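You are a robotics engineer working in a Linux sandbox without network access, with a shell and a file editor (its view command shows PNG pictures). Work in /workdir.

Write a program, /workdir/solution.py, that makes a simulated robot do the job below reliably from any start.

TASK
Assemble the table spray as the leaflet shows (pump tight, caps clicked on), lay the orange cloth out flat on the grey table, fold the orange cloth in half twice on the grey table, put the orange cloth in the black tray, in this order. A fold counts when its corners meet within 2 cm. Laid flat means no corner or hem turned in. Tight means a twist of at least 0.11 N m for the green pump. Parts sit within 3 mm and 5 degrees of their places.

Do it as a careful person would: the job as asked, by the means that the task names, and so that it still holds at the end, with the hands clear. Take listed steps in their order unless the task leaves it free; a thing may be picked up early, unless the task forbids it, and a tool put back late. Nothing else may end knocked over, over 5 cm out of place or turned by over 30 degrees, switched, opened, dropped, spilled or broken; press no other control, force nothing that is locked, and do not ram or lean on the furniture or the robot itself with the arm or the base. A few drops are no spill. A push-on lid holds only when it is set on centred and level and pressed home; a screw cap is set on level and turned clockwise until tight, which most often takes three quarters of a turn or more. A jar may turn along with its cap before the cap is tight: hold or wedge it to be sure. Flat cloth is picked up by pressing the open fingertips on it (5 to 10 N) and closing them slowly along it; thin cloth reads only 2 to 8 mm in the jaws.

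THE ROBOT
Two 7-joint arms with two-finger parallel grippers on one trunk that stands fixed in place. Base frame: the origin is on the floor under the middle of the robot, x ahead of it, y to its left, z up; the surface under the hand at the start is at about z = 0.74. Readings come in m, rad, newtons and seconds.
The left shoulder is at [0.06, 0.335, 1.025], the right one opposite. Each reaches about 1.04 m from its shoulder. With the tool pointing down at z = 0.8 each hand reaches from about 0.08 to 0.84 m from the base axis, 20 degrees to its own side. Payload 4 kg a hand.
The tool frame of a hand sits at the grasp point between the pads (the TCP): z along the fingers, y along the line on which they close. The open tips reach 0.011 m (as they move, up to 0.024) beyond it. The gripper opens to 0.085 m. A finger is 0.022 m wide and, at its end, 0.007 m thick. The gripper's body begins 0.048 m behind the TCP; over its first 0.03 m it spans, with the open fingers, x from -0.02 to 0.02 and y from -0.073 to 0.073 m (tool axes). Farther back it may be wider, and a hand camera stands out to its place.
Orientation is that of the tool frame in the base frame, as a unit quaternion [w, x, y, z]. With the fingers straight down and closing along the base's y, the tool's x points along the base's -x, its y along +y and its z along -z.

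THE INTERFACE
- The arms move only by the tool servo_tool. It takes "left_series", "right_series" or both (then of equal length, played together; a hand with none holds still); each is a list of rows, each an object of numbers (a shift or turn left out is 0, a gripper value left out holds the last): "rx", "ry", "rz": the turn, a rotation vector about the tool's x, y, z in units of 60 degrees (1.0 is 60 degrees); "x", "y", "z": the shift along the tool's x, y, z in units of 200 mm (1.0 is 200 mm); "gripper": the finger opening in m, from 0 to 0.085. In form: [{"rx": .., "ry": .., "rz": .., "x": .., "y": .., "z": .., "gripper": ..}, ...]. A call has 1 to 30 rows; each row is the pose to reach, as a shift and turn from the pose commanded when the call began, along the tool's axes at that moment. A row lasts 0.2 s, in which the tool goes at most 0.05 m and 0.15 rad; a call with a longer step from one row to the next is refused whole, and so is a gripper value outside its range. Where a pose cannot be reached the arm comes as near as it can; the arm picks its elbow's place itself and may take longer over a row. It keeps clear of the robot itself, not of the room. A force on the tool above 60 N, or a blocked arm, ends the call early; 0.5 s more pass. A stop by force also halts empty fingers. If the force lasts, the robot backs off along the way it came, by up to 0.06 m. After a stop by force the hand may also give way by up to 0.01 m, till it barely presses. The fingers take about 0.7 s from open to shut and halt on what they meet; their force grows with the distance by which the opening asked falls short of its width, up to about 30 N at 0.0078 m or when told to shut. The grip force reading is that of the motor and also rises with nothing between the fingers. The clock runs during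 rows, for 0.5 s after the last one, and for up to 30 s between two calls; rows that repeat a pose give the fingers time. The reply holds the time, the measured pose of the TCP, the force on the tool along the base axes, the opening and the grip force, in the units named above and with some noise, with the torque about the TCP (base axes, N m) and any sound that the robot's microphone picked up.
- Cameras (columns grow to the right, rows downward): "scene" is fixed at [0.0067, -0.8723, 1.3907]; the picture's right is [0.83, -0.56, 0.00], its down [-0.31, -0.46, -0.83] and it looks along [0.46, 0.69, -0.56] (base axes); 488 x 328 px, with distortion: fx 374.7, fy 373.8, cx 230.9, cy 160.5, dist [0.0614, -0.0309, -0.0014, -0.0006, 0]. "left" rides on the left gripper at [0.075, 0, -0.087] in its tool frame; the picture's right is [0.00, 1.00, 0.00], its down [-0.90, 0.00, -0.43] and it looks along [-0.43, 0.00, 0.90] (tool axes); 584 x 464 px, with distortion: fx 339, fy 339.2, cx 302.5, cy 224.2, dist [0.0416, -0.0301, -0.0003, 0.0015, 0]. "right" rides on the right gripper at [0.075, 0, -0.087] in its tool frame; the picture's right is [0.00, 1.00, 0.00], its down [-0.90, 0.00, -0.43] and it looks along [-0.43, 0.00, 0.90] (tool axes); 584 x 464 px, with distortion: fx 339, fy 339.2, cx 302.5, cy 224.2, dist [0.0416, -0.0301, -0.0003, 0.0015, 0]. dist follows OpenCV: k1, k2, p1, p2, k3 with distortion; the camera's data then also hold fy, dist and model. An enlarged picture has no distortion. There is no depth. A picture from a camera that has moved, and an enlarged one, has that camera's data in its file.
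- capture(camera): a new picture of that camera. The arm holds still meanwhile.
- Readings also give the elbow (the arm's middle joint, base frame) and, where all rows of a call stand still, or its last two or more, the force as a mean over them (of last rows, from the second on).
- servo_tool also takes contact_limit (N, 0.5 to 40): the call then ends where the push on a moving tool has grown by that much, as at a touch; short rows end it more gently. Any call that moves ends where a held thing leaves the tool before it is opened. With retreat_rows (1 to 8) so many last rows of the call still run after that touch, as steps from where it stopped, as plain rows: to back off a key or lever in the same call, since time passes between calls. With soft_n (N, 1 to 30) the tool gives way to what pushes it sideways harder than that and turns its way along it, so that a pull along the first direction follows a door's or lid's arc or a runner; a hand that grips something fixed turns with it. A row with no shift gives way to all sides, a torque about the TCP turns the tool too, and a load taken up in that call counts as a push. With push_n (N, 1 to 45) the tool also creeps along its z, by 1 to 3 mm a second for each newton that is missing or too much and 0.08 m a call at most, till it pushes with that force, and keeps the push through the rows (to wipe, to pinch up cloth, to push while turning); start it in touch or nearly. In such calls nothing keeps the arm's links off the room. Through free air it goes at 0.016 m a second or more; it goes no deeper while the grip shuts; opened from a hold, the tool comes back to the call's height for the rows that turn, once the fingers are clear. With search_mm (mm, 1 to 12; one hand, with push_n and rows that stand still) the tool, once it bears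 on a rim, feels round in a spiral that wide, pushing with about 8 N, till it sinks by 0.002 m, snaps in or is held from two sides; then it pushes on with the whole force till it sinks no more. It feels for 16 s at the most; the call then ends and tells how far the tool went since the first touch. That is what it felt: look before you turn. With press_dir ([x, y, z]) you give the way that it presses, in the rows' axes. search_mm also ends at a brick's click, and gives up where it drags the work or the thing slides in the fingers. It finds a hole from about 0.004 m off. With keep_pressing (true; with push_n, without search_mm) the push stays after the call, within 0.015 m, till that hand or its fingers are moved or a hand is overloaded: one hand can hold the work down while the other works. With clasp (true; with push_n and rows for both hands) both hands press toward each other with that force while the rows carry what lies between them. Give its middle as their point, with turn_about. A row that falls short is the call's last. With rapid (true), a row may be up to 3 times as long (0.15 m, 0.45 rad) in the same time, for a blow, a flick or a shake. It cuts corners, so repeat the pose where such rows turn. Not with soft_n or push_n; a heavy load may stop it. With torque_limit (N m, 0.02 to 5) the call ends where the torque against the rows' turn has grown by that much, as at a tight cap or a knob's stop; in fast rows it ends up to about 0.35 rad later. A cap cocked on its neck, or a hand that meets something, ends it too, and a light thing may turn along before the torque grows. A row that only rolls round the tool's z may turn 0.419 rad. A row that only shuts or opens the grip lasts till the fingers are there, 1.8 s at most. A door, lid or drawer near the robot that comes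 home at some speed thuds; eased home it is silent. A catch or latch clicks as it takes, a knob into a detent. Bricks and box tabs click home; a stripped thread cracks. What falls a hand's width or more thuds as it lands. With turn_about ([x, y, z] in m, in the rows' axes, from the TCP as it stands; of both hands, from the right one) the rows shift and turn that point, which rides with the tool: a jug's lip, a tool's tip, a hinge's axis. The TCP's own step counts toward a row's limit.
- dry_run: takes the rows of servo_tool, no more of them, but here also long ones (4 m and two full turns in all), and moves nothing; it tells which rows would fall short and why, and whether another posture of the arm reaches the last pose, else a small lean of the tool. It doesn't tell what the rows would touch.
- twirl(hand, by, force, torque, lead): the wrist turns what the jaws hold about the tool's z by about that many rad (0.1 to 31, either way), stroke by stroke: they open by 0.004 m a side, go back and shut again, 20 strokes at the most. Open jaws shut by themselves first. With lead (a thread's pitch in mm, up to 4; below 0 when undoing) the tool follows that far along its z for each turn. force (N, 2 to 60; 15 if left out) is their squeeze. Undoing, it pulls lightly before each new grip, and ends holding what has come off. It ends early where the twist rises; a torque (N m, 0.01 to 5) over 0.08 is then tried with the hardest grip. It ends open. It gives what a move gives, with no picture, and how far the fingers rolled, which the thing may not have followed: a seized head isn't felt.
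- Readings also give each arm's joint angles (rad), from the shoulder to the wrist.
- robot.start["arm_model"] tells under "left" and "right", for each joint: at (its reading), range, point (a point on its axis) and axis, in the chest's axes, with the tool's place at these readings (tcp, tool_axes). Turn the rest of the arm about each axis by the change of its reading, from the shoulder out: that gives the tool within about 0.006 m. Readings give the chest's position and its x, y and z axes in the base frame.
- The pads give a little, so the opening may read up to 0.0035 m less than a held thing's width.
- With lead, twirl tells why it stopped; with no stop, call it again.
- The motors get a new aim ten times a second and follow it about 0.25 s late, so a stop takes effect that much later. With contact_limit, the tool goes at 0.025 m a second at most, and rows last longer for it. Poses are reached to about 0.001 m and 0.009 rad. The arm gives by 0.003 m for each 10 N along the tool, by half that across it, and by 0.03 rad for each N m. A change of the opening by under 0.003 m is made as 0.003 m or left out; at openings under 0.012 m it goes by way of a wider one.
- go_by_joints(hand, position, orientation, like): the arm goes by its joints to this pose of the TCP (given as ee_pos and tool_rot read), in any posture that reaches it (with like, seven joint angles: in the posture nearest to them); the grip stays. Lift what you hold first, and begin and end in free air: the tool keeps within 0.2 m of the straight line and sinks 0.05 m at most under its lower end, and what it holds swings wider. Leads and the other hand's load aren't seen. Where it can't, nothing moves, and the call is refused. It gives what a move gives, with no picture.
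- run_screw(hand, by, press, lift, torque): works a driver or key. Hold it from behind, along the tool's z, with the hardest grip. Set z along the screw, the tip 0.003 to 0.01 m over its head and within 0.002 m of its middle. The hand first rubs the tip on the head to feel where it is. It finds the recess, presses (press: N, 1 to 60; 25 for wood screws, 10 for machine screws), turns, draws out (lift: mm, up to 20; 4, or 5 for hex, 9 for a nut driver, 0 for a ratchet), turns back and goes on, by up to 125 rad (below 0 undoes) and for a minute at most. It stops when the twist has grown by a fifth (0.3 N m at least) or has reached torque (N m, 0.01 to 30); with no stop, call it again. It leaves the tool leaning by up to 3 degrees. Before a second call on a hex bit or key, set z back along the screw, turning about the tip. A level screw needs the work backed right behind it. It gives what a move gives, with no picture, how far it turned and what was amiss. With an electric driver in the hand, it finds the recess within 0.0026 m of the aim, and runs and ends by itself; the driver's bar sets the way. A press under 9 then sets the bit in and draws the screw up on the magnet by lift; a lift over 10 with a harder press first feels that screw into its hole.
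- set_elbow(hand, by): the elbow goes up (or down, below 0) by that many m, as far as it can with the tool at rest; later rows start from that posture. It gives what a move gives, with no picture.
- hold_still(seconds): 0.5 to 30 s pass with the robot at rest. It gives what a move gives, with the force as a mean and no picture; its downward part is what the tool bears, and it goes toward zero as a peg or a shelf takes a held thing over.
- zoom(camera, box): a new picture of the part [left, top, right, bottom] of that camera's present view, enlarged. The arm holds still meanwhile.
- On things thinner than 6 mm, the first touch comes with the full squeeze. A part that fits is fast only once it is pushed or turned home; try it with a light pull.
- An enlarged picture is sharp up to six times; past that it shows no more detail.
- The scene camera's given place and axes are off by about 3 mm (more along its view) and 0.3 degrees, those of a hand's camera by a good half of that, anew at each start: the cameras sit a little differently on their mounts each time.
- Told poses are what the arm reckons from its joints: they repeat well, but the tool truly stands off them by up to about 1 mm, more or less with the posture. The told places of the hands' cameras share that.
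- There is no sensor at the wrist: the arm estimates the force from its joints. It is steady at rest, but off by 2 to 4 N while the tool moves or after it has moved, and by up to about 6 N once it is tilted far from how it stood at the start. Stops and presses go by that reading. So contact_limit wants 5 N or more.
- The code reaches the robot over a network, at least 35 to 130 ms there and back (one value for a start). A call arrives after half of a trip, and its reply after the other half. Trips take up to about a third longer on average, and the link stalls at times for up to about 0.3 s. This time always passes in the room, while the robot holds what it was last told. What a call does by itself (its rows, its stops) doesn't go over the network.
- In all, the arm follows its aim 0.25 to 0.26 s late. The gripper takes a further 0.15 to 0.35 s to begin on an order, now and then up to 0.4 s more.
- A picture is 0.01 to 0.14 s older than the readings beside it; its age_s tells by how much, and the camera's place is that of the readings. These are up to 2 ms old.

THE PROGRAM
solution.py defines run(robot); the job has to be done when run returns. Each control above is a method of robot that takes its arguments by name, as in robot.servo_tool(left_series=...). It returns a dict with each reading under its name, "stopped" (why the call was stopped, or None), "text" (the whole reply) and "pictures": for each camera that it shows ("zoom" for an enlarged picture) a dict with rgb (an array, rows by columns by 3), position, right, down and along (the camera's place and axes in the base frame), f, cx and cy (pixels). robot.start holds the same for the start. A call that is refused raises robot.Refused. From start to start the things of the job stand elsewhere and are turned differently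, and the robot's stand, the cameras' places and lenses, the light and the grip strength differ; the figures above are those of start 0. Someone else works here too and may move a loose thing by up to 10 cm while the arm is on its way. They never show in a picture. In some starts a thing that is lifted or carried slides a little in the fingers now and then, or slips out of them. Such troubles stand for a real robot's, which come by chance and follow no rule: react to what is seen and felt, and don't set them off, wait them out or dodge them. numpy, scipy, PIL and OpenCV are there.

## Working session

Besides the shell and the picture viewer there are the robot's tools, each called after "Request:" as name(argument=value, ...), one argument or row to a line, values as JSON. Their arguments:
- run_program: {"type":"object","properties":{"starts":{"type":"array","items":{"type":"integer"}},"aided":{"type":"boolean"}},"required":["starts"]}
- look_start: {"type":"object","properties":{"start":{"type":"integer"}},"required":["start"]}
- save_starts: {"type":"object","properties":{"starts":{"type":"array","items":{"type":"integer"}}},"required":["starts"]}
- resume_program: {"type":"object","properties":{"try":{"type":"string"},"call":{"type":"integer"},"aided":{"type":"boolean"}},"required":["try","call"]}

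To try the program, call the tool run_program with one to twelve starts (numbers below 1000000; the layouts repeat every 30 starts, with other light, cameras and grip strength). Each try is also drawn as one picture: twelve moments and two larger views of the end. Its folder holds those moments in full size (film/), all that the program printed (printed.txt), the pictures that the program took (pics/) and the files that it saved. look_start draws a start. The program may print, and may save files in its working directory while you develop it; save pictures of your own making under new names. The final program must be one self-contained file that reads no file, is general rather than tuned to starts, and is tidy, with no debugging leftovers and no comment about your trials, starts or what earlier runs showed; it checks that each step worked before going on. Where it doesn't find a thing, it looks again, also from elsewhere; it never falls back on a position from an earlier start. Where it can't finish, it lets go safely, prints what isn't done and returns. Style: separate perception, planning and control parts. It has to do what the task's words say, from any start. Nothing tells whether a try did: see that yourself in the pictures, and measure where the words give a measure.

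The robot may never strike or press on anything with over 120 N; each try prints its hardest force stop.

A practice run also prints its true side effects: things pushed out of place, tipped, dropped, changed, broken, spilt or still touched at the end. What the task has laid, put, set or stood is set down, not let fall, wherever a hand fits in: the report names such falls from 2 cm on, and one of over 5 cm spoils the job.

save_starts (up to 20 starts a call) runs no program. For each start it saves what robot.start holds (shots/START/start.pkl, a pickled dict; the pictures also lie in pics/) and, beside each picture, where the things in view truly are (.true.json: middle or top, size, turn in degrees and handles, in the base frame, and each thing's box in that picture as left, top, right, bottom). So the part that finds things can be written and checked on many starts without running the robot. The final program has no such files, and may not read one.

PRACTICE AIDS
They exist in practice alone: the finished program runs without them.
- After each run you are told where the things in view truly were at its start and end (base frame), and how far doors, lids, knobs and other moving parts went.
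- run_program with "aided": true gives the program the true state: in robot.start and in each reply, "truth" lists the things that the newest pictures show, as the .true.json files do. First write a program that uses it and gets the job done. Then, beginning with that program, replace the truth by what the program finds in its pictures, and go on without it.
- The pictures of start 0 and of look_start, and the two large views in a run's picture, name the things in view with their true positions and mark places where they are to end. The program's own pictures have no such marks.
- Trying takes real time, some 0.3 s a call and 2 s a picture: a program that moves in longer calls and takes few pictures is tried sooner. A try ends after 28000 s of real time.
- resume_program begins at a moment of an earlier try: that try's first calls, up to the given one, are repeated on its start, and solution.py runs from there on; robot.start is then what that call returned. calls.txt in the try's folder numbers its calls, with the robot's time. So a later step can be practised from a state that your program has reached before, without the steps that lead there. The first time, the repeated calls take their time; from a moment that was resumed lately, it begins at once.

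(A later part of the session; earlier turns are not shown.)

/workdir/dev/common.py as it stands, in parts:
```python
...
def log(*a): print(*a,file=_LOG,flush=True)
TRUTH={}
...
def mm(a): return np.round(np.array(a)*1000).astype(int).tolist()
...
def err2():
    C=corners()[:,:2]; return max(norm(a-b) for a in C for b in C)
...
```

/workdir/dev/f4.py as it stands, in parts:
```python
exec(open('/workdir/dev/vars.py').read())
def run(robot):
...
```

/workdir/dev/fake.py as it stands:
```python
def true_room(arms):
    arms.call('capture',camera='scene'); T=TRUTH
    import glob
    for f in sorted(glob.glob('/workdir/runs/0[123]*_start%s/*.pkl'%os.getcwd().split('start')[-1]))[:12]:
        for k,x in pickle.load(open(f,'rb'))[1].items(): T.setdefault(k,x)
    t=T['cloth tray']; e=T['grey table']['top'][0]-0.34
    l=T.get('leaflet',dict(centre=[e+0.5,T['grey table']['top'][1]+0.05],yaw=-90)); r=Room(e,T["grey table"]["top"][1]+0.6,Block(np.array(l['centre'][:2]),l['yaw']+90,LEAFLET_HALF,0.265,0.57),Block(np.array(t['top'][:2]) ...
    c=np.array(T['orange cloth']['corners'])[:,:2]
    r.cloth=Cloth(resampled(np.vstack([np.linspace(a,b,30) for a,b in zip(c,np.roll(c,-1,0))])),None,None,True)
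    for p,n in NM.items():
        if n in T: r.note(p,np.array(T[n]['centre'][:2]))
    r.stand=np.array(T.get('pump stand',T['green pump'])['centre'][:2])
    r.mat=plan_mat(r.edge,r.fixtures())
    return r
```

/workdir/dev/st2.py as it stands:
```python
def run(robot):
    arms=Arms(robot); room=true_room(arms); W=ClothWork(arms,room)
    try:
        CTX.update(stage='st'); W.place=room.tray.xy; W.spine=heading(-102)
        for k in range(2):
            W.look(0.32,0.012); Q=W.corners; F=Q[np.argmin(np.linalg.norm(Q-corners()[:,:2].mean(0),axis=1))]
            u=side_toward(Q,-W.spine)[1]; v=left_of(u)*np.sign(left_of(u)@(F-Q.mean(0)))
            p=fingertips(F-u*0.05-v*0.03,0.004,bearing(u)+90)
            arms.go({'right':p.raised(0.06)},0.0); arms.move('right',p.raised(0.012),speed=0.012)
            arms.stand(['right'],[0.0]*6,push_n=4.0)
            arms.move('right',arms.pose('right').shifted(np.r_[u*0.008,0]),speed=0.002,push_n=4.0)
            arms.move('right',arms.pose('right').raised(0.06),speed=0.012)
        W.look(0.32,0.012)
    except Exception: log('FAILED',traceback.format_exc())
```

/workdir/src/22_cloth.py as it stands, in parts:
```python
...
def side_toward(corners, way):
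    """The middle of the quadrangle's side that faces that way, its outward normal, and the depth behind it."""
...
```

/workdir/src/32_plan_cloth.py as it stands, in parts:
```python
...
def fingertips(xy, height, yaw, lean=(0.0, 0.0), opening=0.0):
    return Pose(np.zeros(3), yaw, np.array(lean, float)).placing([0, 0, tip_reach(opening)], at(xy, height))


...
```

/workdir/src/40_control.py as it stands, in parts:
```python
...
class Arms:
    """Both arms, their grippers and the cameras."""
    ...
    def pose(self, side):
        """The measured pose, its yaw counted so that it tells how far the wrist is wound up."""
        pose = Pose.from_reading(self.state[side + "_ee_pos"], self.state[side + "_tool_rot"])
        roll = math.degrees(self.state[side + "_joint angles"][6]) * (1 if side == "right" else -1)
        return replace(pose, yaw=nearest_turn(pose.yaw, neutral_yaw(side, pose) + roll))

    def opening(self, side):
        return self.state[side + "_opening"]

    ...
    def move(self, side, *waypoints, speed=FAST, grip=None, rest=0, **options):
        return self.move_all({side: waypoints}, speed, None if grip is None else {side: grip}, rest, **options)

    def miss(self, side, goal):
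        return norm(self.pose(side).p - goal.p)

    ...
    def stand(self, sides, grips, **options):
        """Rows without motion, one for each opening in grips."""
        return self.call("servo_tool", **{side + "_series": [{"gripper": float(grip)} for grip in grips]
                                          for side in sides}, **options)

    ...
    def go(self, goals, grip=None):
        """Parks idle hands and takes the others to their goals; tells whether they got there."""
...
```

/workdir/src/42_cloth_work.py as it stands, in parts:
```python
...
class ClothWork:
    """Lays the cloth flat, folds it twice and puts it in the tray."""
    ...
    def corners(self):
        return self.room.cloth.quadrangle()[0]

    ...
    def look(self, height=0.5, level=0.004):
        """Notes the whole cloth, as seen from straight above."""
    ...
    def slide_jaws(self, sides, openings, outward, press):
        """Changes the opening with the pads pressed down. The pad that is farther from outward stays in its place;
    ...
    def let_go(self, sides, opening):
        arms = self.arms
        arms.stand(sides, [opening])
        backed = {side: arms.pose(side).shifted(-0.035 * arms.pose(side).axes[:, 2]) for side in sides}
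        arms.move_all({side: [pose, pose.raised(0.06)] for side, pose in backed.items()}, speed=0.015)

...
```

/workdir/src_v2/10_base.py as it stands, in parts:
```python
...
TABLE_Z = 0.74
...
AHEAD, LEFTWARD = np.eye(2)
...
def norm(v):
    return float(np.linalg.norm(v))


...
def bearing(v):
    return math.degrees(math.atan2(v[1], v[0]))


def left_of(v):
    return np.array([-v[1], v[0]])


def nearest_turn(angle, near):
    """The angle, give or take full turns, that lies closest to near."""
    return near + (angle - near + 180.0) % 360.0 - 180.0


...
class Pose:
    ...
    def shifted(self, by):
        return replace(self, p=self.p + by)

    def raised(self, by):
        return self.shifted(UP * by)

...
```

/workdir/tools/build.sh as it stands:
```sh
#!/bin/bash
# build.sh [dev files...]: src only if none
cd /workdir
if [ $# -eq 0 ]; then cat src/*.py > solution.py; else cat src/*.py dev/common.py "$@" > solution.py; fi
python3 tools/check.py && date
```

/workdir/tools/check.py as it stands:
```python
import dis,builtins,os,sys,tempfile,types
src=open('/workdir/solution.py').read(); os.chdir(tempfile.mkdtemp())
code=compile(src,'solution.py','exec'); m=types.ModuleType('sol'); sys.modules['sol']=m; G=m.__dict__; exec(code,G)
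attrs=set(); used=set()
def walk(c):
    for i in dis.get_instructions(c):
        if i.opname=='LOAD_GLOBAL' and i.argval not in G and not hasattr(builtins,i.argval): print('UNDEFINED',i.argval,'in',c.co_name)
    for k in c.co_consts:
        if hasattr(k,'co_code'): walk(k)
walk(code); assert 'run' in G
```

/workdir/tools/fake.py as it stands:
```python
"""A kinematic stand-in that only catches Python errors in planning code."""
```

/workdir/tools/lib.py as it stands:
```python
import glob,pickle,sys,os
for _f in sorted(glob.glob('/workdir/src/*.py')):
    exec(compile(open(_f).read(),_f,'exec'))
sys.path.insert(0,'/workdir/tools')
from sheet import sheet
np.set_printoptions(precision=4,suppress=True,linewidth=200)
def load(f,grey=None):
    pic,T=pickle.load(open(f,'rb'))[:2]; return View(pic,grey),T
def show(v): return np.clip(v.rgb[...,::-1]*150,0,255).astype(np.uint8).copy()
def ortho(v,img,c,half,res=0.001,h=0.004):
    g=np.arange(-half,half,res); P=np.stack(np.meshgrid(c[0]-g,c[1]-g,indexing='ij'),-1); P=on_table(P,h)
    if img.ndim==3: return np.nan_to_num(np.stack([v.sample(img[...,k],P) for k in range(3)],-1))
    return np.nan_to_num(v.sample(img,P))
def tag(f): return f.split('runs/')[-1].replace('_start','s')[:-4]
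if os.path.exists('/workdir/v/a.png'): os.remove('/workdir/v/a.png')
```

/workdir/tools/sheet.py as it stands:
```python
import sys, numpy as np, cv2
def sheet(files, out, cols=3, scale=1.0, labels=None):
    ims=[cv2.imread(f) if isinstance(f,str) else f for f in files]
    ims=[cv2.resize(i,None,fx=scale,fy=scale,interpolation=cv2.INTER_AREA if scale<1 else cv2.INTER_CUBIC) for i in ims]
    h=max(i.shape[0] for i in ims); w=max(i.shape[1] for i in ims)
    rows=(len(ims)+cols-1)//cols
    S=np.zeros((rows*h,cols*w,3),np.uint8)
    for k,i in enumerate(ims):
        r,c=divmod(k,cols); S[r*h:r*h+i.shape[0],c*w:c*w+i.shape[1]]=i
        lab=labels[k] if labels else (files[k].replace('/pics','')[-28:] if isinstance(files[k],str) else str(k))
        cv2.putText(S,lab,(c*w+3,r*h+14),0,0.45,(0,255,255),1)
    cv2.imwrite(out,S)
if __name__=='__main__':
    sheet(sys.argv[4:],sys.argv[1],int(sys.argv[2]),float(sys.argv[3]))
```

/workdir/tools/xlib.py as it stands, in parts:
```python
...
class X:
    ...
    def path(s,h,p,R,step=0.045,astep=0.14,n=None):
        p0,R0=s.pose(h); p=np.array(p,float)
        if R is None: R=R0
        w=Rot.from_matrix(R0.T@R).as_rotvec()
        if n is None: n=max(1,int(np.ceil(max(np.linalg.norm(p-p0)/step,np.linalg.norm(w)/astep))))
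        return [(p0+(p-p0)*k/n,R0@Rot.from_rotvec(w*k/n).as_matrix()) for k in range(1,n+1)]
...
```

View /workdir/v/a.png

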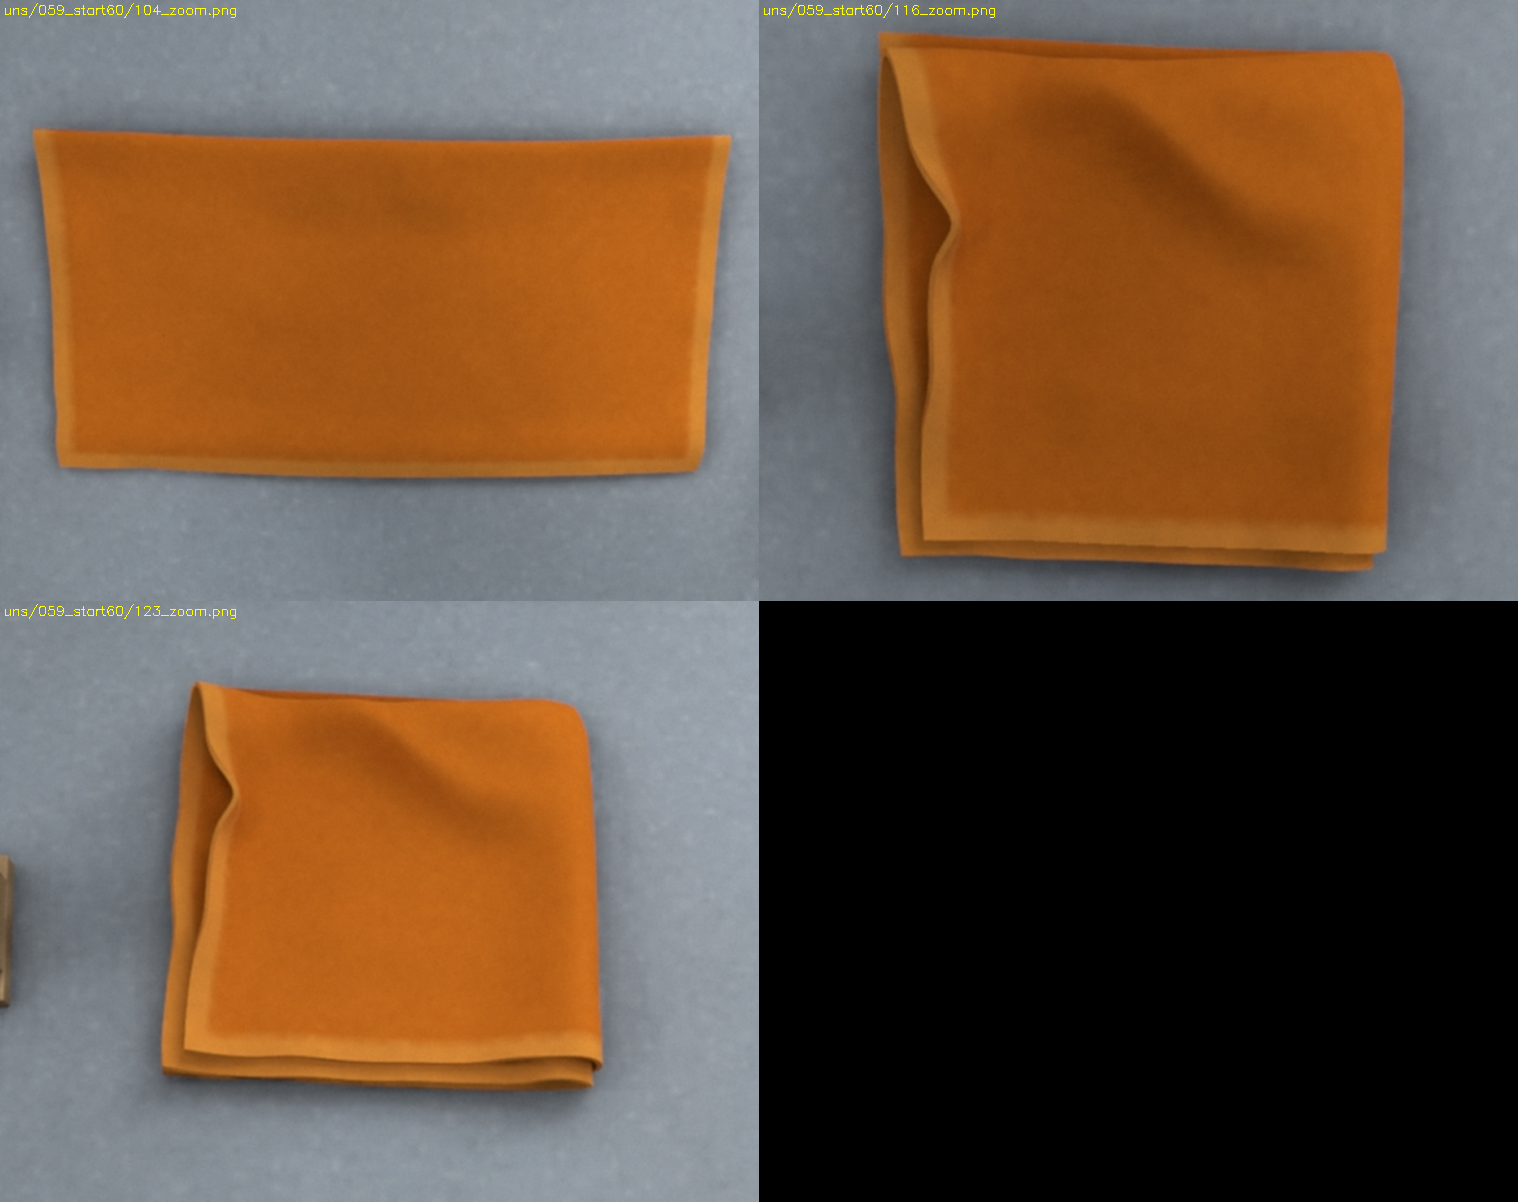

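```bash
cd /workdir && wc dev/st1.py dev/st2.py dev/tray1.py && cut -c1-220 dev/st1.py | head -40; cut -c1-220 dev/tray1.py | head -30; python3 tools/t39.py runs/054* | cut -c1-200 | tail -32
```

```text
   5   13  228 dev/st1.py
  14   28  867 dev/st2.py
  30   89 2046 dev/tray1.py
  49  130 3141 total
def run(robot):
    arms=Arms(robot); room=true_room(arms); W=ClothWork(arms,room)
    try:
        CTX.update(stage='f1'); W.look(0.44,0.005); W.fold_again(); W.stow()
    except Exception: log('FAILED',traceback.format_exc())
def spread(tag):
    C=cl(tag); d=np.round((C-C[1])[:,:2]*1000).astype(int).tolist(); log('  SPREAD',tag,d, 'max',round(max(norm((a-b)[:2]) for a in C for b in C),4),TRUTH['orange cloth']['lies_open'])
def carry(arms,edge_mid,out,depth,goal,u,w=0.045,inset=0.006,f=7,floor=0.004):
    """edge_mid: middle of the held edge, out: its outward normal; u: direction of out in the tray"""
    xy=edge_mid-out*(inset+w/2); wing=depth-inset-w; turn=nearest_turn(bearing(u)-bearing(out),0)
    end=goal+u*(depth/2-inset-w/2); opts=[]
    for yaw in (bearing(out)+90,bearing(out)-90):
        q=tip(xy,0,yaw,w=w); e=tip(end,0,yaw+turn)
        opts.append((fitness('right',[q,e],w,[])-(abs(wrist_roll('right',e)-wrist_roll('right',q)-turn)>120),q))
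    q=best(opts)[1]
    arms.move('right',arms.pose('right').at_z(0.9),q.at_z(0.88),q.raised(0.04),grip=w)
    arms.move('right',q.raised(0.012),speed=0.012)
    arms.stand(['right'],[w]*8,push_n=f)
    arms.stand(['right'],list(np.linspace(w,0,7)[1:])+[0],push_n=f); spread('closed')
    def Q(p,h,yaw=q.yaw+turn): return tip(p,h,yaw,w=0)
    arms.move('right',Q(xy,0.03,q.yaw),Q(xy-out*0.04,wing+0.02,q.yaw),Q(xy-out*0.04,wing+0.06,q.yaw),speed=0.012); spread('lifted'); snap(arms,'scene','lift')
    s=end-u*(wing+0.025)
    arms.move('right',Q(s,wing+0.06),speed=0.02,rest=2)
    arms.move('right',Q(s,floor+wing+0.008),Q(s+u*0.03,floor+wing-0.01),Q(end-u*0.01,floor+0.014),Q(end,floor+0.008),speed=0.008); spread('down')
    arms.stand(['right'],[0]*3+list(np.linspace(0,w,7)[1:]),push_n=4); spread('opened')
    arms.move('right',arms.pose('right').raised(0.06),speed=0.015); spread('clear')
def run(robot):
    arms=Arms(robot)
    for t in robot.start['truth']: TRUTH[t['name']]=t
    snap(arms,'scene','s0'); spread('start')
    tr=np.array(TRUTH['cloth tray']['top'][:2]); y=heading(84)
    if VAR=='spine': carry(arms,np.array([0.35,-0.025]),y,0.14,tr,heading(71))
    else: carry(arms,np.array([0.335,-0.158]),-y,0.14,tr,heading(-109))
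    overhead(arms,tr,'tray',0.3); spread('end')
VAR='free'
121/361 w0.044 op-1 j[5] pre lag -1,-3 side 5,14 > lag [0,0,-8,1] side [-2,2,6,-8] z [1,5,7,15] max 16 | st jaws [6] lag [0,0,-2,7] side [-2,2,4,-3] max 11
127/216 w0.044 op-1 j[8] pre lag 5,3 side -10,-7 > lag [-1,1,-15,4] side [5,-5,-2,9] z [4,8,17,16] max 22 
130/203 w0.044 op-1 j[6] pre lag 0,-2 side 7,13 > lag [0,0,-5,8] side [-3,3,4,-5] z [1,1,10,13] max 17 | st jaws [8] lag [-4,4,7,20] side [-3,3,10,1] max 24
130/364 w0.044 op-1 j[6] pre lag 1,-2 side 2,2 > lag [0,0,-7,2] side [-1,1,-4,-5] z [1,3,13,16] max 9 | st jaws [6] lag [-1,1,2,12] side [-1,1,-2,-2] max 13
134/516 w0.044 op-1 j[7] pre lag 4,0 side 3,2 > lag [0,0,-19,-14] side [-4,4,2,1] z [2,8,14,14] max 21 | st jaws [8] lag [1,-1,-16,-5] side [-3,3,-1,1] max 17
120/485 w0.052 op-1 j[6] pre lag 3,2 side 4,2 > lag [-2,2,-13,-5] side [-2,2,-4,-8] z [2,1,12,15] max 16 | st jaws [10] lag [-1,1,-4,5] side [-2,2,-6,-10] max 13
121/192 w0.052 op-1 j[6] pre lag 5,1 side 8,9 > lag [-2,2,-1,18] side [-4,4,4,1] z [2,11,16,17] max 21 | st jaws [8] lag [-6,6,11,32] side [-4,4,5,3] max 39
128/479 w0.052 op-1 j[6] pre lag 9,5 side 5,-11 > lag [-5,5,-12,11] side [-3,3,-6,8] z [8,10,11,16] max 26 
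133/236 w0.052 op-1 j[6] pre lag 1,4 side -8,-13 > lag [0,0,3,-8] side [4,-4,0,8] z [1,1,12,17] max 14 | st jaws [6] lag [1,-1,11,-3] side [5,-5,8,9] max 18
133/483 w0.052 op-1 j[7] pre lag 3,1 side -8,-12 > lag [-1,1,12,-3] side [4,-4,-7,5] z [1,2,15,21] max 19 
134/412 w0.052 op-1 j[6] pre lag 0,-4 side 7,7 > lag [0,0,-3,14] side [-3,3,0,-10] z [1,2,6,15] max 19 
135/281 w0.052 op-1 j[6] pre lag 5,6 side 3,-2 > lag [-2,2,0,20] side [-2,2,-5,3] z [1,3,11,11] max 23 | st jaws [7] lag [-8,8,5,25] side [-1,1,-4,1] max 33
120/292 w0.056 op-1 j[6] pre lag 0,-2 side 4,4 > lag [1,-1,-14,-9] side [-2,2,-1,-5] z [1,3,3,12] max 15 | st jaws [6] lag [-4,4,-9,2] side [-1,1,-2,-4] max 13
121/468 w0.056 op-1 j[5] pre lag 0,1 side 8,5 > lag [1,-1,-12,3] side [-3,3,5,-2] z [1,1,7,15] max 16 | st jaws [8] lag [-3,3,-2,11] side [-4,4,6,1] max 14
122/303 w0.056 op-1 j[5] pre lag 3,3 side 2,-3 > lag [-2,2,-17,1] side [-1,1,-8,-9] z [1,2,13,14] max 21 
122/426 w0.056 op-1 j[6] pre lag -1,-4 side -5,2 > lag [0,0,61,73] side [3,-3,4,2] z [1,3,31,14] max 74 
122/496 w0.056 op-1 j[6] pre lag -5,-6 side 1,5 > lag [3,-3,51,61] side [0,0,6,1] z [1,3,24,12] max 64 
127/551 w0.056 op-1 j[6] pre lag 1,-1 side 2,-9 > lag [-1,1,-14,4] side [-1,1,-10,3] z [1,3,9,14] max 21 
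128/319 w0.056 op-1 j[8] pre lag -4,-6 side -4,1 > lag [2,-2,-11,-7] side [1,-1,-5,-4] z [2,8,11,16] max 15 | st jaws [9] lag [0,0,-6,8] side [1,-1,-2,4] max 15
133/360 w0.056 op-1 j[7] pre lag -3,-4 side 7,5 > lag [1,-1,55,68] side [-3,3,3,-7] z [2,5,22,18] max 70 
134/240 w0.056 op-1 j[6] pre lag -3,-2 side 2,1 > lag [2,-2,54,72] side [0,0,1,-4] z [1,4,36,31] max 73 
135/387 w0.056 op-1 j[6] pre lag 1,-2 side 0,3 > lag [0,0,-8,3] side [0,0,-1,-12] z [1,6,6,12] max 15 | st jaws [5] lag [-1,1,-5,6] side [-1,1,-4,-7] max 11
135/596 w0.056 op-1 j[7] pre lag -5,-5 side -1,14 > lag [3,-3,59,82] side [0,0,7,-13] z [1,5,22,12] max 86 
136/375 w0.056 op-1 j[5] pre lag 9,2 side -7,-3 > lag [-1,1,-17,-6] side [-1,1,-7,-3] z [2,10,11,16] max 19 | st jaws [6] lag [-1,1,-16,-5] side [-1,1,-6,-1] max 19
```

```bash
cd /workdir && for s in 130 134; do grep -E "^(SEEN|STAGE|PINCH|ROUND)" runs/054_start$s/log.txt | awk '/STAGE f2/{f=1} f' | sed -E 's/sides.*area/area/; s/ tray.*//; s/True \|/|/' | head -48 | paste -sd' ' | sed 's/SEEN/\nSEEN/g' | cut -c1-150; echo; done; python3 tools/t42.py runs/054* | cut -c1-170 | tail -32
```

```text
STAGE f2 439.7 PINCH True [6] 
SEEN f2 t 474.3 area 0.0223 hem 0.55 367 | true 0.26 err1 8 err2 17 STAGE st 474.3 PINCH True [8] 
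SEEN st t 517.1 area 0.0232 hem 0.32 399 | true 0.27 err1 15 err2 24 ROUND 0 False 517.1 STAGE undo 517.1 PINCH True [8] STAGE lay 556.6 
SEEN lay t 567.3 area 0.0139 hem 0.39 442 | true 0.16 err1 22 err2 64 PINCH True [6, 7] 
SEEN lay t 619.5 area 0.0222 hem 0.64 499 | true 0.26 err1 146 err2 190 PINCH True [5, 3] 
SEEN lay t 669.8 area 0.0249 hem 0.53 410 | true 0.29 err1 208 err2 255 PINCH True [4, 7] 
SEEN lay t 720.5 area 0.0590 hem 0.66 378 | true 0.68 err1 251 err2 339 PINCH True [4, 3] 
SEEN lay t 764.8 area 0.0722 hem 0.67 0 | true 0.83 err1 265 err2 400 PINCH True [3, 5] 
SEEN lay t 804.9 area 0.0819 hem 0.89 0 | true 0.93 err1 295 err2 413 PINCH True [7, 3] 
SEEN lay t 849.1 area 0.0878 hem 0.99 0 | true 1.0 err1 294 err2 419 STAGE f1 849.1 PINCH True [3, 6] 
SEEN f1 t 890.5 area 0.0435 hem 0.67 0 | true 0.49 err1 3 err2 300 STAGE f2 890.5 PINCH True [6] 
SEEN f2 t 924.8 area 0.0219 hem 0.49 120 | true 0.26 err1 9 err2 9 STAGE st 924.8 PINCH True [6] 
SEEN st t 966.6 area 0.0221 hem 0.48 195 | true 0.26 err1 9 err2 13 ROUND 1 True 966.6 STAGE undo 966.6 PINCH True [8] STAGE lay 998.9 
SEEN lay t 1009.9 area 0.0135 hem 0.29 251 | true 0.15 err1 24 err2 42 PINCH True [9, 6] 
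SEEN lay t 1058.4 area 0.0218 hem 0.48 737 | true 0.25 err1 36 err2 71 PINCH False [40, 40] 
SEEN lay t 1094.9 area 0.0218 hem 0.48 780 | true 0.25 err1 46 err2 78 PINCH True [2, 7] 
SEEN lay t 1144.0 area 0.0271 hem 0.58 59 | true 0.31 err1 166 err2 232 PINCH True [2, 3] 
SEEN lay t 1198.6 area 0.0313 hem 0.57 358 | true 0.37 err1 130 err2 337 PINCH True [6, 2] 
SEEN lay t 1242.6 area 0.0550 hem 0.44 475 | true 0.64 err1 155 err2 381 PINCH True [3, 7]

STAGE f2 481.0 PINCH True [6] 
SEEN f2 t 504.7 area 0.0203 hem 0.54 433 | true 0.23 err1 18 err2 73 ROUND 0 False 504.7 STAGE undo 504.7 PINCH True [4] STAGE lay 537.8 
SEEN lay t 543.0 area 0.0174 hem 0.43 558 | true 0.2 err1 22 err2 81 PINCH True [8, 9] 
SEEN lay t 595.2 area 0.0246 hem 0.60 540 | true 0.29 err1 60 err2 257 PINCH True [7, 4] 
SEEN lay t 657.8 area 0.0283 hem 0.40 583 | true 0.33 err1 153 err2 300 PINCH True [4, 4] 
SEEN lay t 702.7 area 0.0343 hem 0.36 518 | true 0.39 err1 147 err2 209 PINCH True [3, 3] 
SEEN lay t 748.0 area 0.0610 hem 0.50 70 | true 0.69 err1 201 err2 352 PINCH True [3, 4] 
SEEN lay t 797.5 area 0.0667 hem 0.66 366 | true 0.76 err1 241 err2 372 PINCH True [8, 7] 
SEEN lay t 841.1 area 0.0788 hem 0.72 0 | true 0.91 err1 248 err2 380 PINCH True [7, 3] 
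SEEN lay t 891.1 area 0.0853 hem 0.94 0 | true 0.98 err1 290 err2 419 PINCH True [2, 3] 
SEEN lay t 934.7 area 0.0861 hem 0.98 0 | true 1.0 err1 294 err2 416 STAGE f1 934.7 PINCH True [3, 6] 
SEEN f1 t 979.1 area 0.0434 hem 0.67 0 | true 0.51 err1 8 err2 298 STAGE f2 979.1 PINCH True [6] 
SEEN f2 t 1002.3 area 0.0220 hem 0.55 372 | true 0.26 err1 15 err2 19 ROUND 1 False 1002.3 STAGE undo 1002.3 PINCH True [2] STAGE lay 1033.6 
SEEN lay t 1038.8 area 0.0289 hem 0.51 428 | true 0.34 err1 60 err2 271 PINCH True [3, 3] 
SEEN lay t 1085.5 area 0.0296 hem 0.49 570 | true 0.35 err1 90 err2 278 PINCH True [3, 3] 
SEEN lay t 1128.9 area 0.0804 hem 0.82 113 | true 0.92 err1 242 err2 409 PINCH True [6, 6] 
SEEN lay t 1174.4 area 0.0717 hem 0.82 0 | true 0.82 err1 272 err2 365 PINCH True [7, 8] 
SEEN lay t 1216.7 area 0.0864 hem 0.99 0 | true 0.98 err1 291 err2 410 STAGE f1 1216.7 PINCH True [3, 3] 
SEEN f1 t 1256.8 area 0.0439 hem 0.67 0 | true 0.51 err1 5 err2 295 STAGE f2 1256.8 PINCH True [7]

120 281 w+1 jaws [6, 7] pull [[23, 27], [24, 27]] hang dz [0, -1] lag [-4, -4] y [2, 0] sides [142, 297, 143, 297] seams 0
120 474 w+1 jaws [3, 6] pull [[24, 24], [27, 27]] hang dz [0, 1] lag [-2, -4] y [-2, -3] sides [147, 299, 147, 298] seams 0
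121 179 w+1 jaws [6, 6] pull [[26, 22], [26, 27]] hang dz [-2, 0] lag [-9, -8] y [-1, -5] sides [147, 295, 149, 293] seams 0
121 348 w+1 jaws [6, 6] pull [[20, 24], [27, 21]] hang dz [-1, -4] lag [-14, -5] y [3, 1] sides [143, 295, 144, 300] seams 0
121 455 w+1 jaws [3, 3] pull [[27, 25], [28, 28]] hang dz [-1, -4] lag [-5, -8] y [-1, 0] sides [148, 298, 147, 297] seams 0
122 291 w+1 jaws [3, 6] pull [[25, 24], [25, 25]] hang dz [4, -3] lag [3, -2] y [-3, -3] sides [147, 301, 136, 301] seams 0
122 414 w+1 jaws [7, 3] pull [[23, 21], [29, 27]] hang dz [-4, 3] lag [-2, 5] y [4, 1] sides [147, 300, 149, 297] seams 0
122 484 w+1 jaws [5, 6] pull [[20, 27], [26, 26]] hang dz [-5, -2] lag [-5, -1] y [6, 5] sides [148, 304, 147, 297] seams 0
127 202 w+1 jaws [8, 9] pull [[20, 15], [24, 24]] hang dz [13, 11] lag [7, 10] y [-3, -5] sides [148, 299, 145, 294] seams 48
127 365 w+1 jaws [8, 7] pull [[21, 22], [26, 25]] hang dz [4, 10] lag [7, 10] y [3, 0] sides [147, 299, 146, 295] seams 158
127 538 w+1 jaws [7, 5] pull [[24, 24], [27, 25]] hang dz [11, 0] lag [9, -2] y [1, -1] sides [138, 296, 147, 297] seams 133
128 308 w+1 jaws [7, 6] pull [[22, 24], [26, 27]] hang dz [1, 41] lag [-1, 4] y [6, 4] sides [148, 303, 148, 299] seams 0
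128 393 w+1 jaws [8, 8] pull [[21, 21], [23, 23]] hang dz [1, 13] lag [7, 13] y [6, 3] sides [151, 304, 148, 297] seams 271
128 468 w+1 jaws [3, 8] pull [[20, 29], [24, 26]] hang dz [12, 1] lag [11, -5] y [-5, -9] sides [148, 305, 149, 300] seams 60
130 190 w+1 jaws [6, 6] pull [[23, 25], [27, 27]] hang dz [0, -3] lag [-13, -7] y [2, 0] sides [143, 299, 147, 301] seams 0
130 351 w+1 jaws [3, 6] pull [[23, 25], [27, 28]] hang dz [-2, -2] lag [-2, -2] y [2, -1] sides [147, 298, 141, 299] seams 0
130 548 w+1 jaws [6, 3] pull [[26, 24], [29, 29]] hang dz [4, -25] lag [-45, -27] y [-26, -17] sides [162, 294, 142, 296] seams 51
133 223 w+1 jaws [6, 7] pull [[17, 21], [27, 26]] hang dz [0, 0] lag [-13, -8] y [4, 1] sides [145, 296, 146, 300] seams 0
133 347 w+1 jaws [4, 7] pull [[15, 22], [25, 26]] hang dz [-1, -2] lag [-5, -7] y [4, 3] sides [145, 296, 142, 299] seams 0
133 470 w+1 jaws [4, 6] pull [[20, 25], [27, 28]] hang dz [0, -1] lag [-12, -8] y [1, 3] sides [143, 299, 145, 301] seams 0
134 229 w+1 jaws [3, 3] pull [[25, 27], [27, 28]] hang dz [-3, -7] lag [-1, -2] y [2, 3] sides [149, 299, 147, 294] seams 0
134 401 w+1 jaws [3, 6] pull [[21, 25], [25, 28]] hang dz [1, 0] lag [-7, -7] y [4, 0] sides [146, 297, 144, 298] seams 0
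134 505 w+1 jaws [3, 3] pull [[25, 22], [28, 27]] hang dz [-4, 3] lag [-2, -3] y [0, -4] sides [148, 298, 147, 298] seams 0
135 268 w+1 jaws [4, 8] pull [[22, 21], [25, 25]] hang dz [4, 1] lag [2, -3] y [-6, -5] sides [148, 299, 147, 293] seams 0
135 375 w+1 jaws [6, 4] pull [[25, 23], [25, 26]] hang dz [2, -4] lag [-3, 0] y [2, -1] sides [137, 297, 140, 298] seams 0
135 584 w+1 jaws [6, 6] pull [[28, 24], [24, 26]] hang dz [-4, 2] lag [-14, 1] y [5, 5] sides [142, 301, 147, 295] seams 0
136 248 w+1 jaws [8, 8] pull [[22, 22], [25, 24]] hang dz [5, 14] lag [5, 12] y [4, 2] sides [150, 301, 148, 302] seams 208
136 362 w+1 jaws [8, 8] pull [[22, 19], [25, 25]] hang dz [11, 14] lag [3, 7] y [-2, -9] sides [147, 302, 147, 297] seams 0
136 553 w+1 jaws [7, 8] pull [[16, 22], [25, 26]] hang dz [10, 25] lag [7, 21] y [1, 2] sides [148, 303, 148, 298] seams 408
[-2.0054 -2.0212  2.      0.      0.      0.    ] [7.2895 6.4407 3.2023 3.6853 5.0473 5.7994]
```

```bash
cd /workdir && grep -H "RESULT" runs/04*/log.txt runs/05[0-3]*/log.txt | cut -c6-60 | tr '\n' ';'; echo; R=$(grep -l "RESULT {'tin': 0.0}" runs/0[45]*/log.txt | xargs dirname); echo $R; tail -5 $R/calls.txt | cut -c1-150; grep -n "RESULT" $R/log.txt
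```

```text
040_start60/log.txt:RESULT {'iron': [0.0, 0.04, -0.04, ;041_start60/log.txt:RESULT {'aside': -0.02} jaws 4 max ;042_start60/log.txt:RESULT {'lean': -25.0} jaws 4 max 1;043_start60/log.txt:RESULT {'relpress': 4.0, 'rel': 0.0;044_start60/log.txt:RESULT {'w': 0.056, 'flap': 0.049} ;045_start60/log.txt:RESULT {'w': 0.066, 'flap': 0.059, ;046_start60/log.txt:RESULT {'w': 0.05, 'out': -0.008, ';047_start60/log.txt:RESULT {'tin': 9.0} jaws 7 max 16 l;048_start60/log.txt:RESULT {'tin': 0.0} jaws 4 max 21 l;049_start60/log.txt:RESULT {'press': 14.0} jaws 4 max 1;050_start60/log.txt:RESULT {'rise': 0.003} jaws 4 max 1;051_start60/log.txt:RESULT {'rise': 0.0042, 'most': 18.;052_start60/log.txt:RESULT {'rise': 0.0035, 'w': 0.052,;053_start60/log.txt:RESULT {'tin': 6.5} jaws 7 max 11 l;
runs/048_start60
85 219.6 s servo_tool
86 226.2 s servo_tool
87 226.9 s servo_tool
88 228.4 s servo_tool
89 230.7 s servo_tool
16:RESULT {'tin': 0.0} jaws 4 max 21 lag [0, 0, -12, 7] side [-4, 4, 0, -10] z [1, 3, 13, 15] top 50 base 2
```

```bash
cd /workdir && cat > dev/f5.py <<'E'
exec(open('/workdir/dev/vars.py').read())
def run(robot):
    arms=Arms(robot); room=true_room(arms); W=ClothWork(arms,room)
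    k=(int(os.path.basename(os.getcwd())[:3])-K0)%len(VARS)
    try:
        CTX.update(stage='f2'); W.look(0.32,0.01); C0=corners(); ORD=list(np.argsort(C0[:,2])); Q=W.corners
        out=side_toward(Q,-LEFTWARD)[1]; op=left_of(out)*np.sign(left_of(out)@(C0[:,:2].mean(0)-Q.mean(0)))
        def rep(tag):
            C=corners(); d=C[ORD,:2]-C[ORD[:2],:2].mean(0)
            log('RESULT',tag,'jaw',mm(arms.opening('right')),'max',mm(err2()),'lag',mm(d@out),'side',mm(d@op),'z',mm(C[ORD,2]-TABLE_Z),'top',mm(TRUTH['orange cloth']['top_z']-TABLE_Z),'base',mm((C[ORD[:2],:2]-C0[ORD[:2],:2]).mean(0)@np.c_[out,op]))
        rep('start')
        def free(): return corners()[ORD[3],:2]
        def nip(xy,w,f,way=None):
            way=out if way is None else way
            p=fingertips(xy,0.0,nearest_turn(bearing(way)-90,180),opening=w)
            arms.go({'right':p.raised(0.04)},w) if arms.miss('right',p)>0.15 else arms.move('right',p.raised(0.04),grip=w)
            arms.move('right',p.raised(0.015),speed=0.012); arms.stand(['right'],[w]*7,push_n=f)
            W.slide_jaws(['right'],[*np.arange(w,0.012,-0.004)[1:],0.,0.,0.,0.],np.zeros(2),f); rep(f'w{w} f{f} shut')
            return arms.pose('right')
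        def drop(w):
            arms.stand(['right'],[0.0]*5,push_n=3.0); W.slide_jaws(['right'],[*np.arange(0.013,w,0.004),w,w],np.zeros(2),3.0)
            arms.move('right',arms.pose('right').raised(0.04),speed=0.012); rep('left')
        exec(VARS[k],dict(globals(),**locals()))
    except Exception: log('FAILED',traceback.format_exc())
E
cat > dev/vars.py <<'E'
K0=60
VARS=['''
for w,f in ((0.018,4.),(0.025,4.),(0.032,4.)):
    q=nip(free()+out*0.035-op*0.03,w,f); arms.move('right',q.raised(0.04),speed=0.01,rest=1); rep('lifted')
    arms.move('right',q.raised(0.008),speed=0.01); drop(w)
''']
E
tools/build.sh dev/fake.py dev/f5.py
```

```text
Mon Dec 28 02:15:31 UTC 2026
```

Request:
resume_program(
  try="048_start60",
  call=89,
  aided=true,
)

```text
start 60: the program ran to its end; ended at 287 s after 31 calls; force stops 0; side effects: none; picture: runs/060_start60/film.png
truly, at the start (base frame, m): white mister bottle middle [0.606, 0.162, 0.803], turned 129.0 degrees; yellow neck ring middle [0.31, 0.251, 0.744], turned -175.0 degrees; green pump middle [0.382, 0.122, 0.809], turned -86.0 degrees; spray button middle [0.574, 0.002, 0.748], turned -99.0 degrees; blue cover middle [0.37, 0.218, 0.756], turned -163.0 degrees; orange cloth middle [0.363, -0.079, 0.756], its own corners [[0.446, -0.025, 0.745], [0.416, -0.119, 0.743], [0.431, -0.186, 0.744], [0.214, -0.052, 0.76]], 33% lying open; grey table top [0.53, -0.11, 0.74], turned -90.0 degrees; cloth tray top [0.375, -0.45, 0.744], turned -102.0 degrees; pump stand middle [0.382, 0.122, 0.786], turned -86.0 degrees; black tray middle [0.375, -0.45, 0.755], turned -102.0 degrees; leaflet middle [0.764, -0.021, 0.873], turned -92.0 degrees
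truly, at the end (base frame, m): white mister bottle middle [0.606, 0.162, 0.803], turned 129.0 degrees; yellow neck ring middle [0.31, 0.251, 0.744], turned -175.0 degrees; green pump middle [0.382, 0.122, 0.809], turned -86.0 degrees; spray button middle [0.578, 0.01, 0.748], turned -117.0 degrees; blue cover middle [0.37, 0.218, 0.756], turned -163.0 degrees; orange cloth middle [0.4, -0.035, 0.747], its own corners [[0.333, 0.046, 0.752], [0.344, 0.033, 0.754], [0.337, 0.035, 0.741], [0.329, 0.036, 0.743]], 26% lying open; grey table top [0.53, -0.11, 0.74], turned -90.0 degrees; cloth tray top [0.375, -0.45, 0.744], turned -102.0 degrees; pump stand middle [0.382, 0.122, 0.786], turned -86.0 degrees; leaflet middle [0.764, -0.021, 0.873], turned -92.0 degrees; black tray middle [0.375, -0.45, 0.755], turned -102.0 degrees
```

```bash
cd /workdir; grep -E "RESULT|FAIL" -A0 runs/060*/log.txt | cut -c1-200; grep -A8 FAILED runs/060*/log.txt
```

```text
RESULT start jaw 85 max 21 lag [1, -1, -11, 8] side [-3, 3, -1, -9] z [1, 3, 13, 15] top 50 base [0, 0]
--
RESULT w0.018 f4.0 shut jaw 0 max 23 lag [1, -1, -11, 11] side [-3, 3, 0, -8] z [1, 3, 12, 18] top 50 base [2, -1]
--
RESULT lifted jaw 0 max 22 lag [0, 0, -11, 10] side [-3, 3, -1, -8] z [1, 3, 12, 17] top 50 base [0, 0]
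--
RESULT left jaw 17 max 21 lag [1, -1, -10, 9] side [-3, 3, -1, -9] z [1, 3, 12, 17] top 50 base [-1, 0]
--
RESULT w0.025 f4.0 shut jaw 4 max 26 lag [1, -1, -11, 14] side [-3, 3, 0, -10] z [1, 4, 12, 14] top 40 base [0, -2]
--
RESULT lifted jaw 2 max 31 lag [1, -1, -11, 18] side [-3, 3, 0, -12] z [1, 3, 12, 31] top 56 base [-3, -1]
--
RESULT left jaw 26 max 17 lag [1, -1, -11, 6] side [-3, 3, 0, -6] z [1, 3, 12, 15] top 33 base [-3, -1]
--
RESULT w0.032 f4.0 shut jaw 3 max 21 lag [1, -1, -11, 7] side [-3, 3, 0, -12] z [1, 4, 12, 14] top 31 base [-1, -2]
--
RESULT lifted jaw 3 max 27 lag [1, -1, -11, 13] side [-3, 3, 0, -14] z [1, 4, 12, 37] top 59 base [-5, -2]
--
RESULT left jaw 32 max 17 lag [1, -1, -10, 3] side [-4, 4, 0, -11] z [1, 3, 12, 14] top 29 base [-6, -2]
```

```bash
cd /workdir && cat > dev/vars.py <<'E'
K0=61
VARS=['''
for it,(w,f,lift) in enumerate(((0.03,4.,0.012),(0.03,4.,0.025),(0.03,4.,0.025))):
    C=corners()[ORD,:2]; goal=C[:2].mean(0)-out*0.003 if it<2 else C[2]-out*0.004; by=np.r_[goal-C[3],0]; log('RESULT by',mm(by[:2]@np.c_[out,op]))
    q=nip(free()+out*0.035-op*0.03,w,f); arms.move('right',q.raised(lift),q.raised(lift).shifted(by),speed=0.005,rest=1); rep('shifted')
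    arms.move('right',q.raised(0.008).shifted(by),speed=0.005); drop(w)
q=nip(free()+out*0.03-op*0.075,0.03,4.)
first=q.p[:2]; last=first+out*(0.295-0.09)
route=[]
for ph in np.linspace(0,np.pi,11)[1:]:
    sh=(1-math.cos(ph))/4+ph/(2*np.pi)
    route.append(fingertips(first+(last-first)*sh,0.45*norm(last-first)*math.sin(ph)+0.014*sh,q.yaw))
arms.move('right',*route,speed=0.012); rep('over'); W.let_go(['right'],0.06); rep('undone'); W.place=W.place+out*0.07; W.look(0.44,0.005)
''']
E
tools/build.sh dev/fake.py dev/f5.py
```

```text
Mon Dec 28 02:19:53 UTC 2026
```

Request:
resume_program(
  try="048_start60",
  call=89,
  aided=true,
)

```text
start 60: the program ran to its end; ended at 314 s after 41 calls; force stops 0; side effects: none; picture: runs/061_start60/film.png
truly, at the start (base frame, m): white mister bottle middle [0.606, 0.162, 0.803], turned 129.0 degrees; yellow neck ring middle [0.31, 0.251, 0.744], turned -175.0 degrees; green pump middle [0.382, 0.122, 0.809], turned -86.0 degrees; spray button middle [0.574, 0.002, 0.748], turned -99.0 degrees; blue cover middle [0.37, 0.218, 0.756], turned -163.0 degrees; orange cloth middle [0.363, -0.079, 0.756], its own corners [[0.446, -0.025, 0.745], [0.416, -0.119, 0.743], [0.431, -0.186, 0.744], [0.214, -0.052, 0.76]], 33% lying open; grey table top [0.53, -0.11, 0.74], turned -90.0 degrees; cloth tray top [0.375, -0.45, 0.744], turned -102.0 degrees; pump stand middle [0.382, 0.122, 0.786], turned -86.0 degrees; black tray middle [0.375, -0.45, 0.755], turned -102.0 degrees; leaflet middle [0.764, -0.021, 0.873], turned -92.0 degrees
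truly, at the end (base frame, m): white mister bottle middle [0.606, 0.162, 0.803], turned 129.0 degrees; yellow neck ring middle [0.31, 0.251, 0.744], turned -175.0 degrees; green pump middle [0.382, 0.122, 0.809], turned -86.0 degrees; spray button middle [0.578, 0.01, 0.748], turned -117.0 degrees; blue cover middle [0.37, 0.218, 0.756], turned -163.0 degrees; orange cloth middle [0.403, -0.154, 0.752], its own corners [[0.338, -0.15, 0.762], [0.336, -0.15, 0.768], [0.343, -0.155, 0.753], [0.336, -0.158, 0.756]], 18% lying open; grey table top [0.53, -0.11, 0.74], turned -90.0 degrees; cloth tray top [0.375, -0.45, 0.744], turned -102.0 degrees; pump stand middle [0.382, 0.122, 0.786], turned -86.0 degrees; teal cup lid middle [0.48, 0.855, 0.765], turned -90.0 degrees
```

```bash
cd /workdir; grep -E "RESULT|FAIL" runs/061*/log.txt | cut -c1-200; grep -A8 FAILED runs/061*/log.txt; python3 tools/sheet.py v/a.png 2 0.9 runs/061*/pics/*zoom*.png
```

```text
RESULT start jaw 85 max 21 lag [1, -1, -11, 8] side [-3, 3, -1, -9] z [1, 3, 13, 15] top 50 base [0, 0]
RESULT by [-11, 9]
RESULT w0.03 f4.0 shut jaw 4 max 24 lag [1, -1, -10, 11] side [-3, 3, 0, -12] z [1, 4, 12, 14] top 37 base [1, -2]
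RESULT shifted jaw 4 max 17 lag [1, -1, -10, 6] side [-3, 3, 0, 0] z [1, 4, 12, 13] top 30 base [-3, -2]
RESULT left jaw 29 max 11 lag [1, -1, -10, -2] side [-3, 3, 0, 0] z [1, 4, 12, 17] top 30 base [-4, -2]
RESULT by [-1, 0]
RESULT w0.03 f4.0 shut jaw 3 max 13 lag [1, -1, -10, 3] side [-3, 3, -1, -1] z [1, 4, 12, 17] top 26 base [-1, -3]
RESULT shifted jaw 3 max 23 lag [1, -1, -11, 11] side [-3, 3, -1, 1] z [1, 4, 12, 17] top 45 base [-6, -3]
RESULT left jaw 29 max 12 lag [1, -1, -11, -3] side [-3, 3, -1, 0] z [1, 4, 11, 17] top 28 base [-7, -2]
RESULT by [-13, -1]
RESULT w0.03 f4.0 shut jaw 3 max 12 lag [1, -1, -10, 2] side [-3, 3, 0, -1] z [1, 4, 10, 15] top 26 base [-5, -4]
RESULT shifted jaw 3 max 12 lag [1, -1, -11, -1] side [-3, 3, -2, 0] z [1, 4, 12, 15] top 45 base [-10, -3]
RESULT left jaw 29 max 12 lag [0, 0, -11, -12] side [-3, 3, -1, 0] z [1, 4, 11, 18] top 25 base [-11, -3]
RESULT w0.03 f4.0 shut jaw 8 max 12 lag [1, -1, -8, -11] side [-3, 3, 0, 2] z [1, 4, 10, 14] top 25 base [-18, -12]
RESULT over jaw 8 max 9 lag [0, 0, -7, -8] side [-3, 3, 0, 0] z [14, 21, 24, 31] top 33 base [188, -10]
RESULT undone jaw 60 max 9 lag [-1, 1, -7, -7] side [-4, 4, 1, 3] z [13, 16, 22, 28] top 42 base [186, -3]
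```

View /workdir/v/a.png

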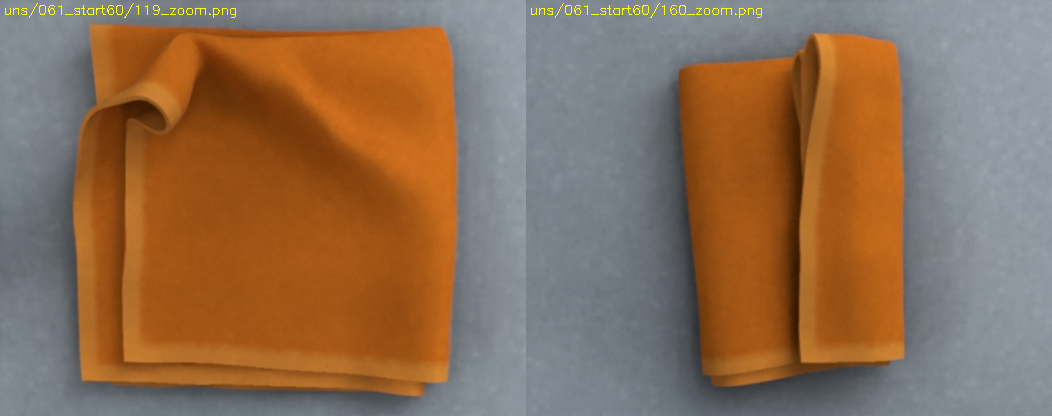

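```bash
cd /workdir && cat tools/t35.py | cut -c1-240; cat tools/t36.py | cut -c1-240; ls v/*.pkl 2>/dev/null
```

```text
exec(open('/workdir/tools/lib.py').read())
import json
mm=lambda a: np.round(np.array(a)*1000).astype(int).tolist()
rows=[]
for d in sys.argv[1:]:
    try: R=[json.loads(l) for l in open(d+'/data.jsonl')]
    except Exception: continue
    for r in R:
        if r['tag'] not in('seenf2','seenst'): continue
        f=d+'/%03d_zoom.pkl'%r['n']
        if not os.path.exists(f): continue
        pic,T,grey=pickle.load(open(f,'rb')); v=View(pic,grey)
        c=find_cloth(v,0.01 if r['tag']=='seenf2' else 0.012)
        C=np.array(r['C'])[:,:2]; e=max(norm(a-b) for a in C for b in C)
        if c is None or c.area>0.032: continue
        rows.append((f,r['tag'],c,C,e,r.get('spine',r.get('way'))))
pickle.dump([(f,t,(c.outline,c.hem,c.seams,c.whole),C,e,s) for f,t,c,C,e,s in rows],open('/workdir/v/fold2.pkl','wb'))
print(len(rows))
exec(open('/workdir/tools/lib.py').read())
mm=lambda a: np.round(np.array(a)*1000).astype(int).tolist()
D=pickle.load(open('/workdir/v/fold2.pkl','rb'))
out=[]
for f,t,c,C,e,s in D:
    if '024_' in f: continue
    c=Cloth(*c); out.append((min(corner_spread(c),0.099),e))
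print(' '.join('%d:%d'%tuple(mm(o)) for o in sorted(out)))
v/fold2.pkl
```

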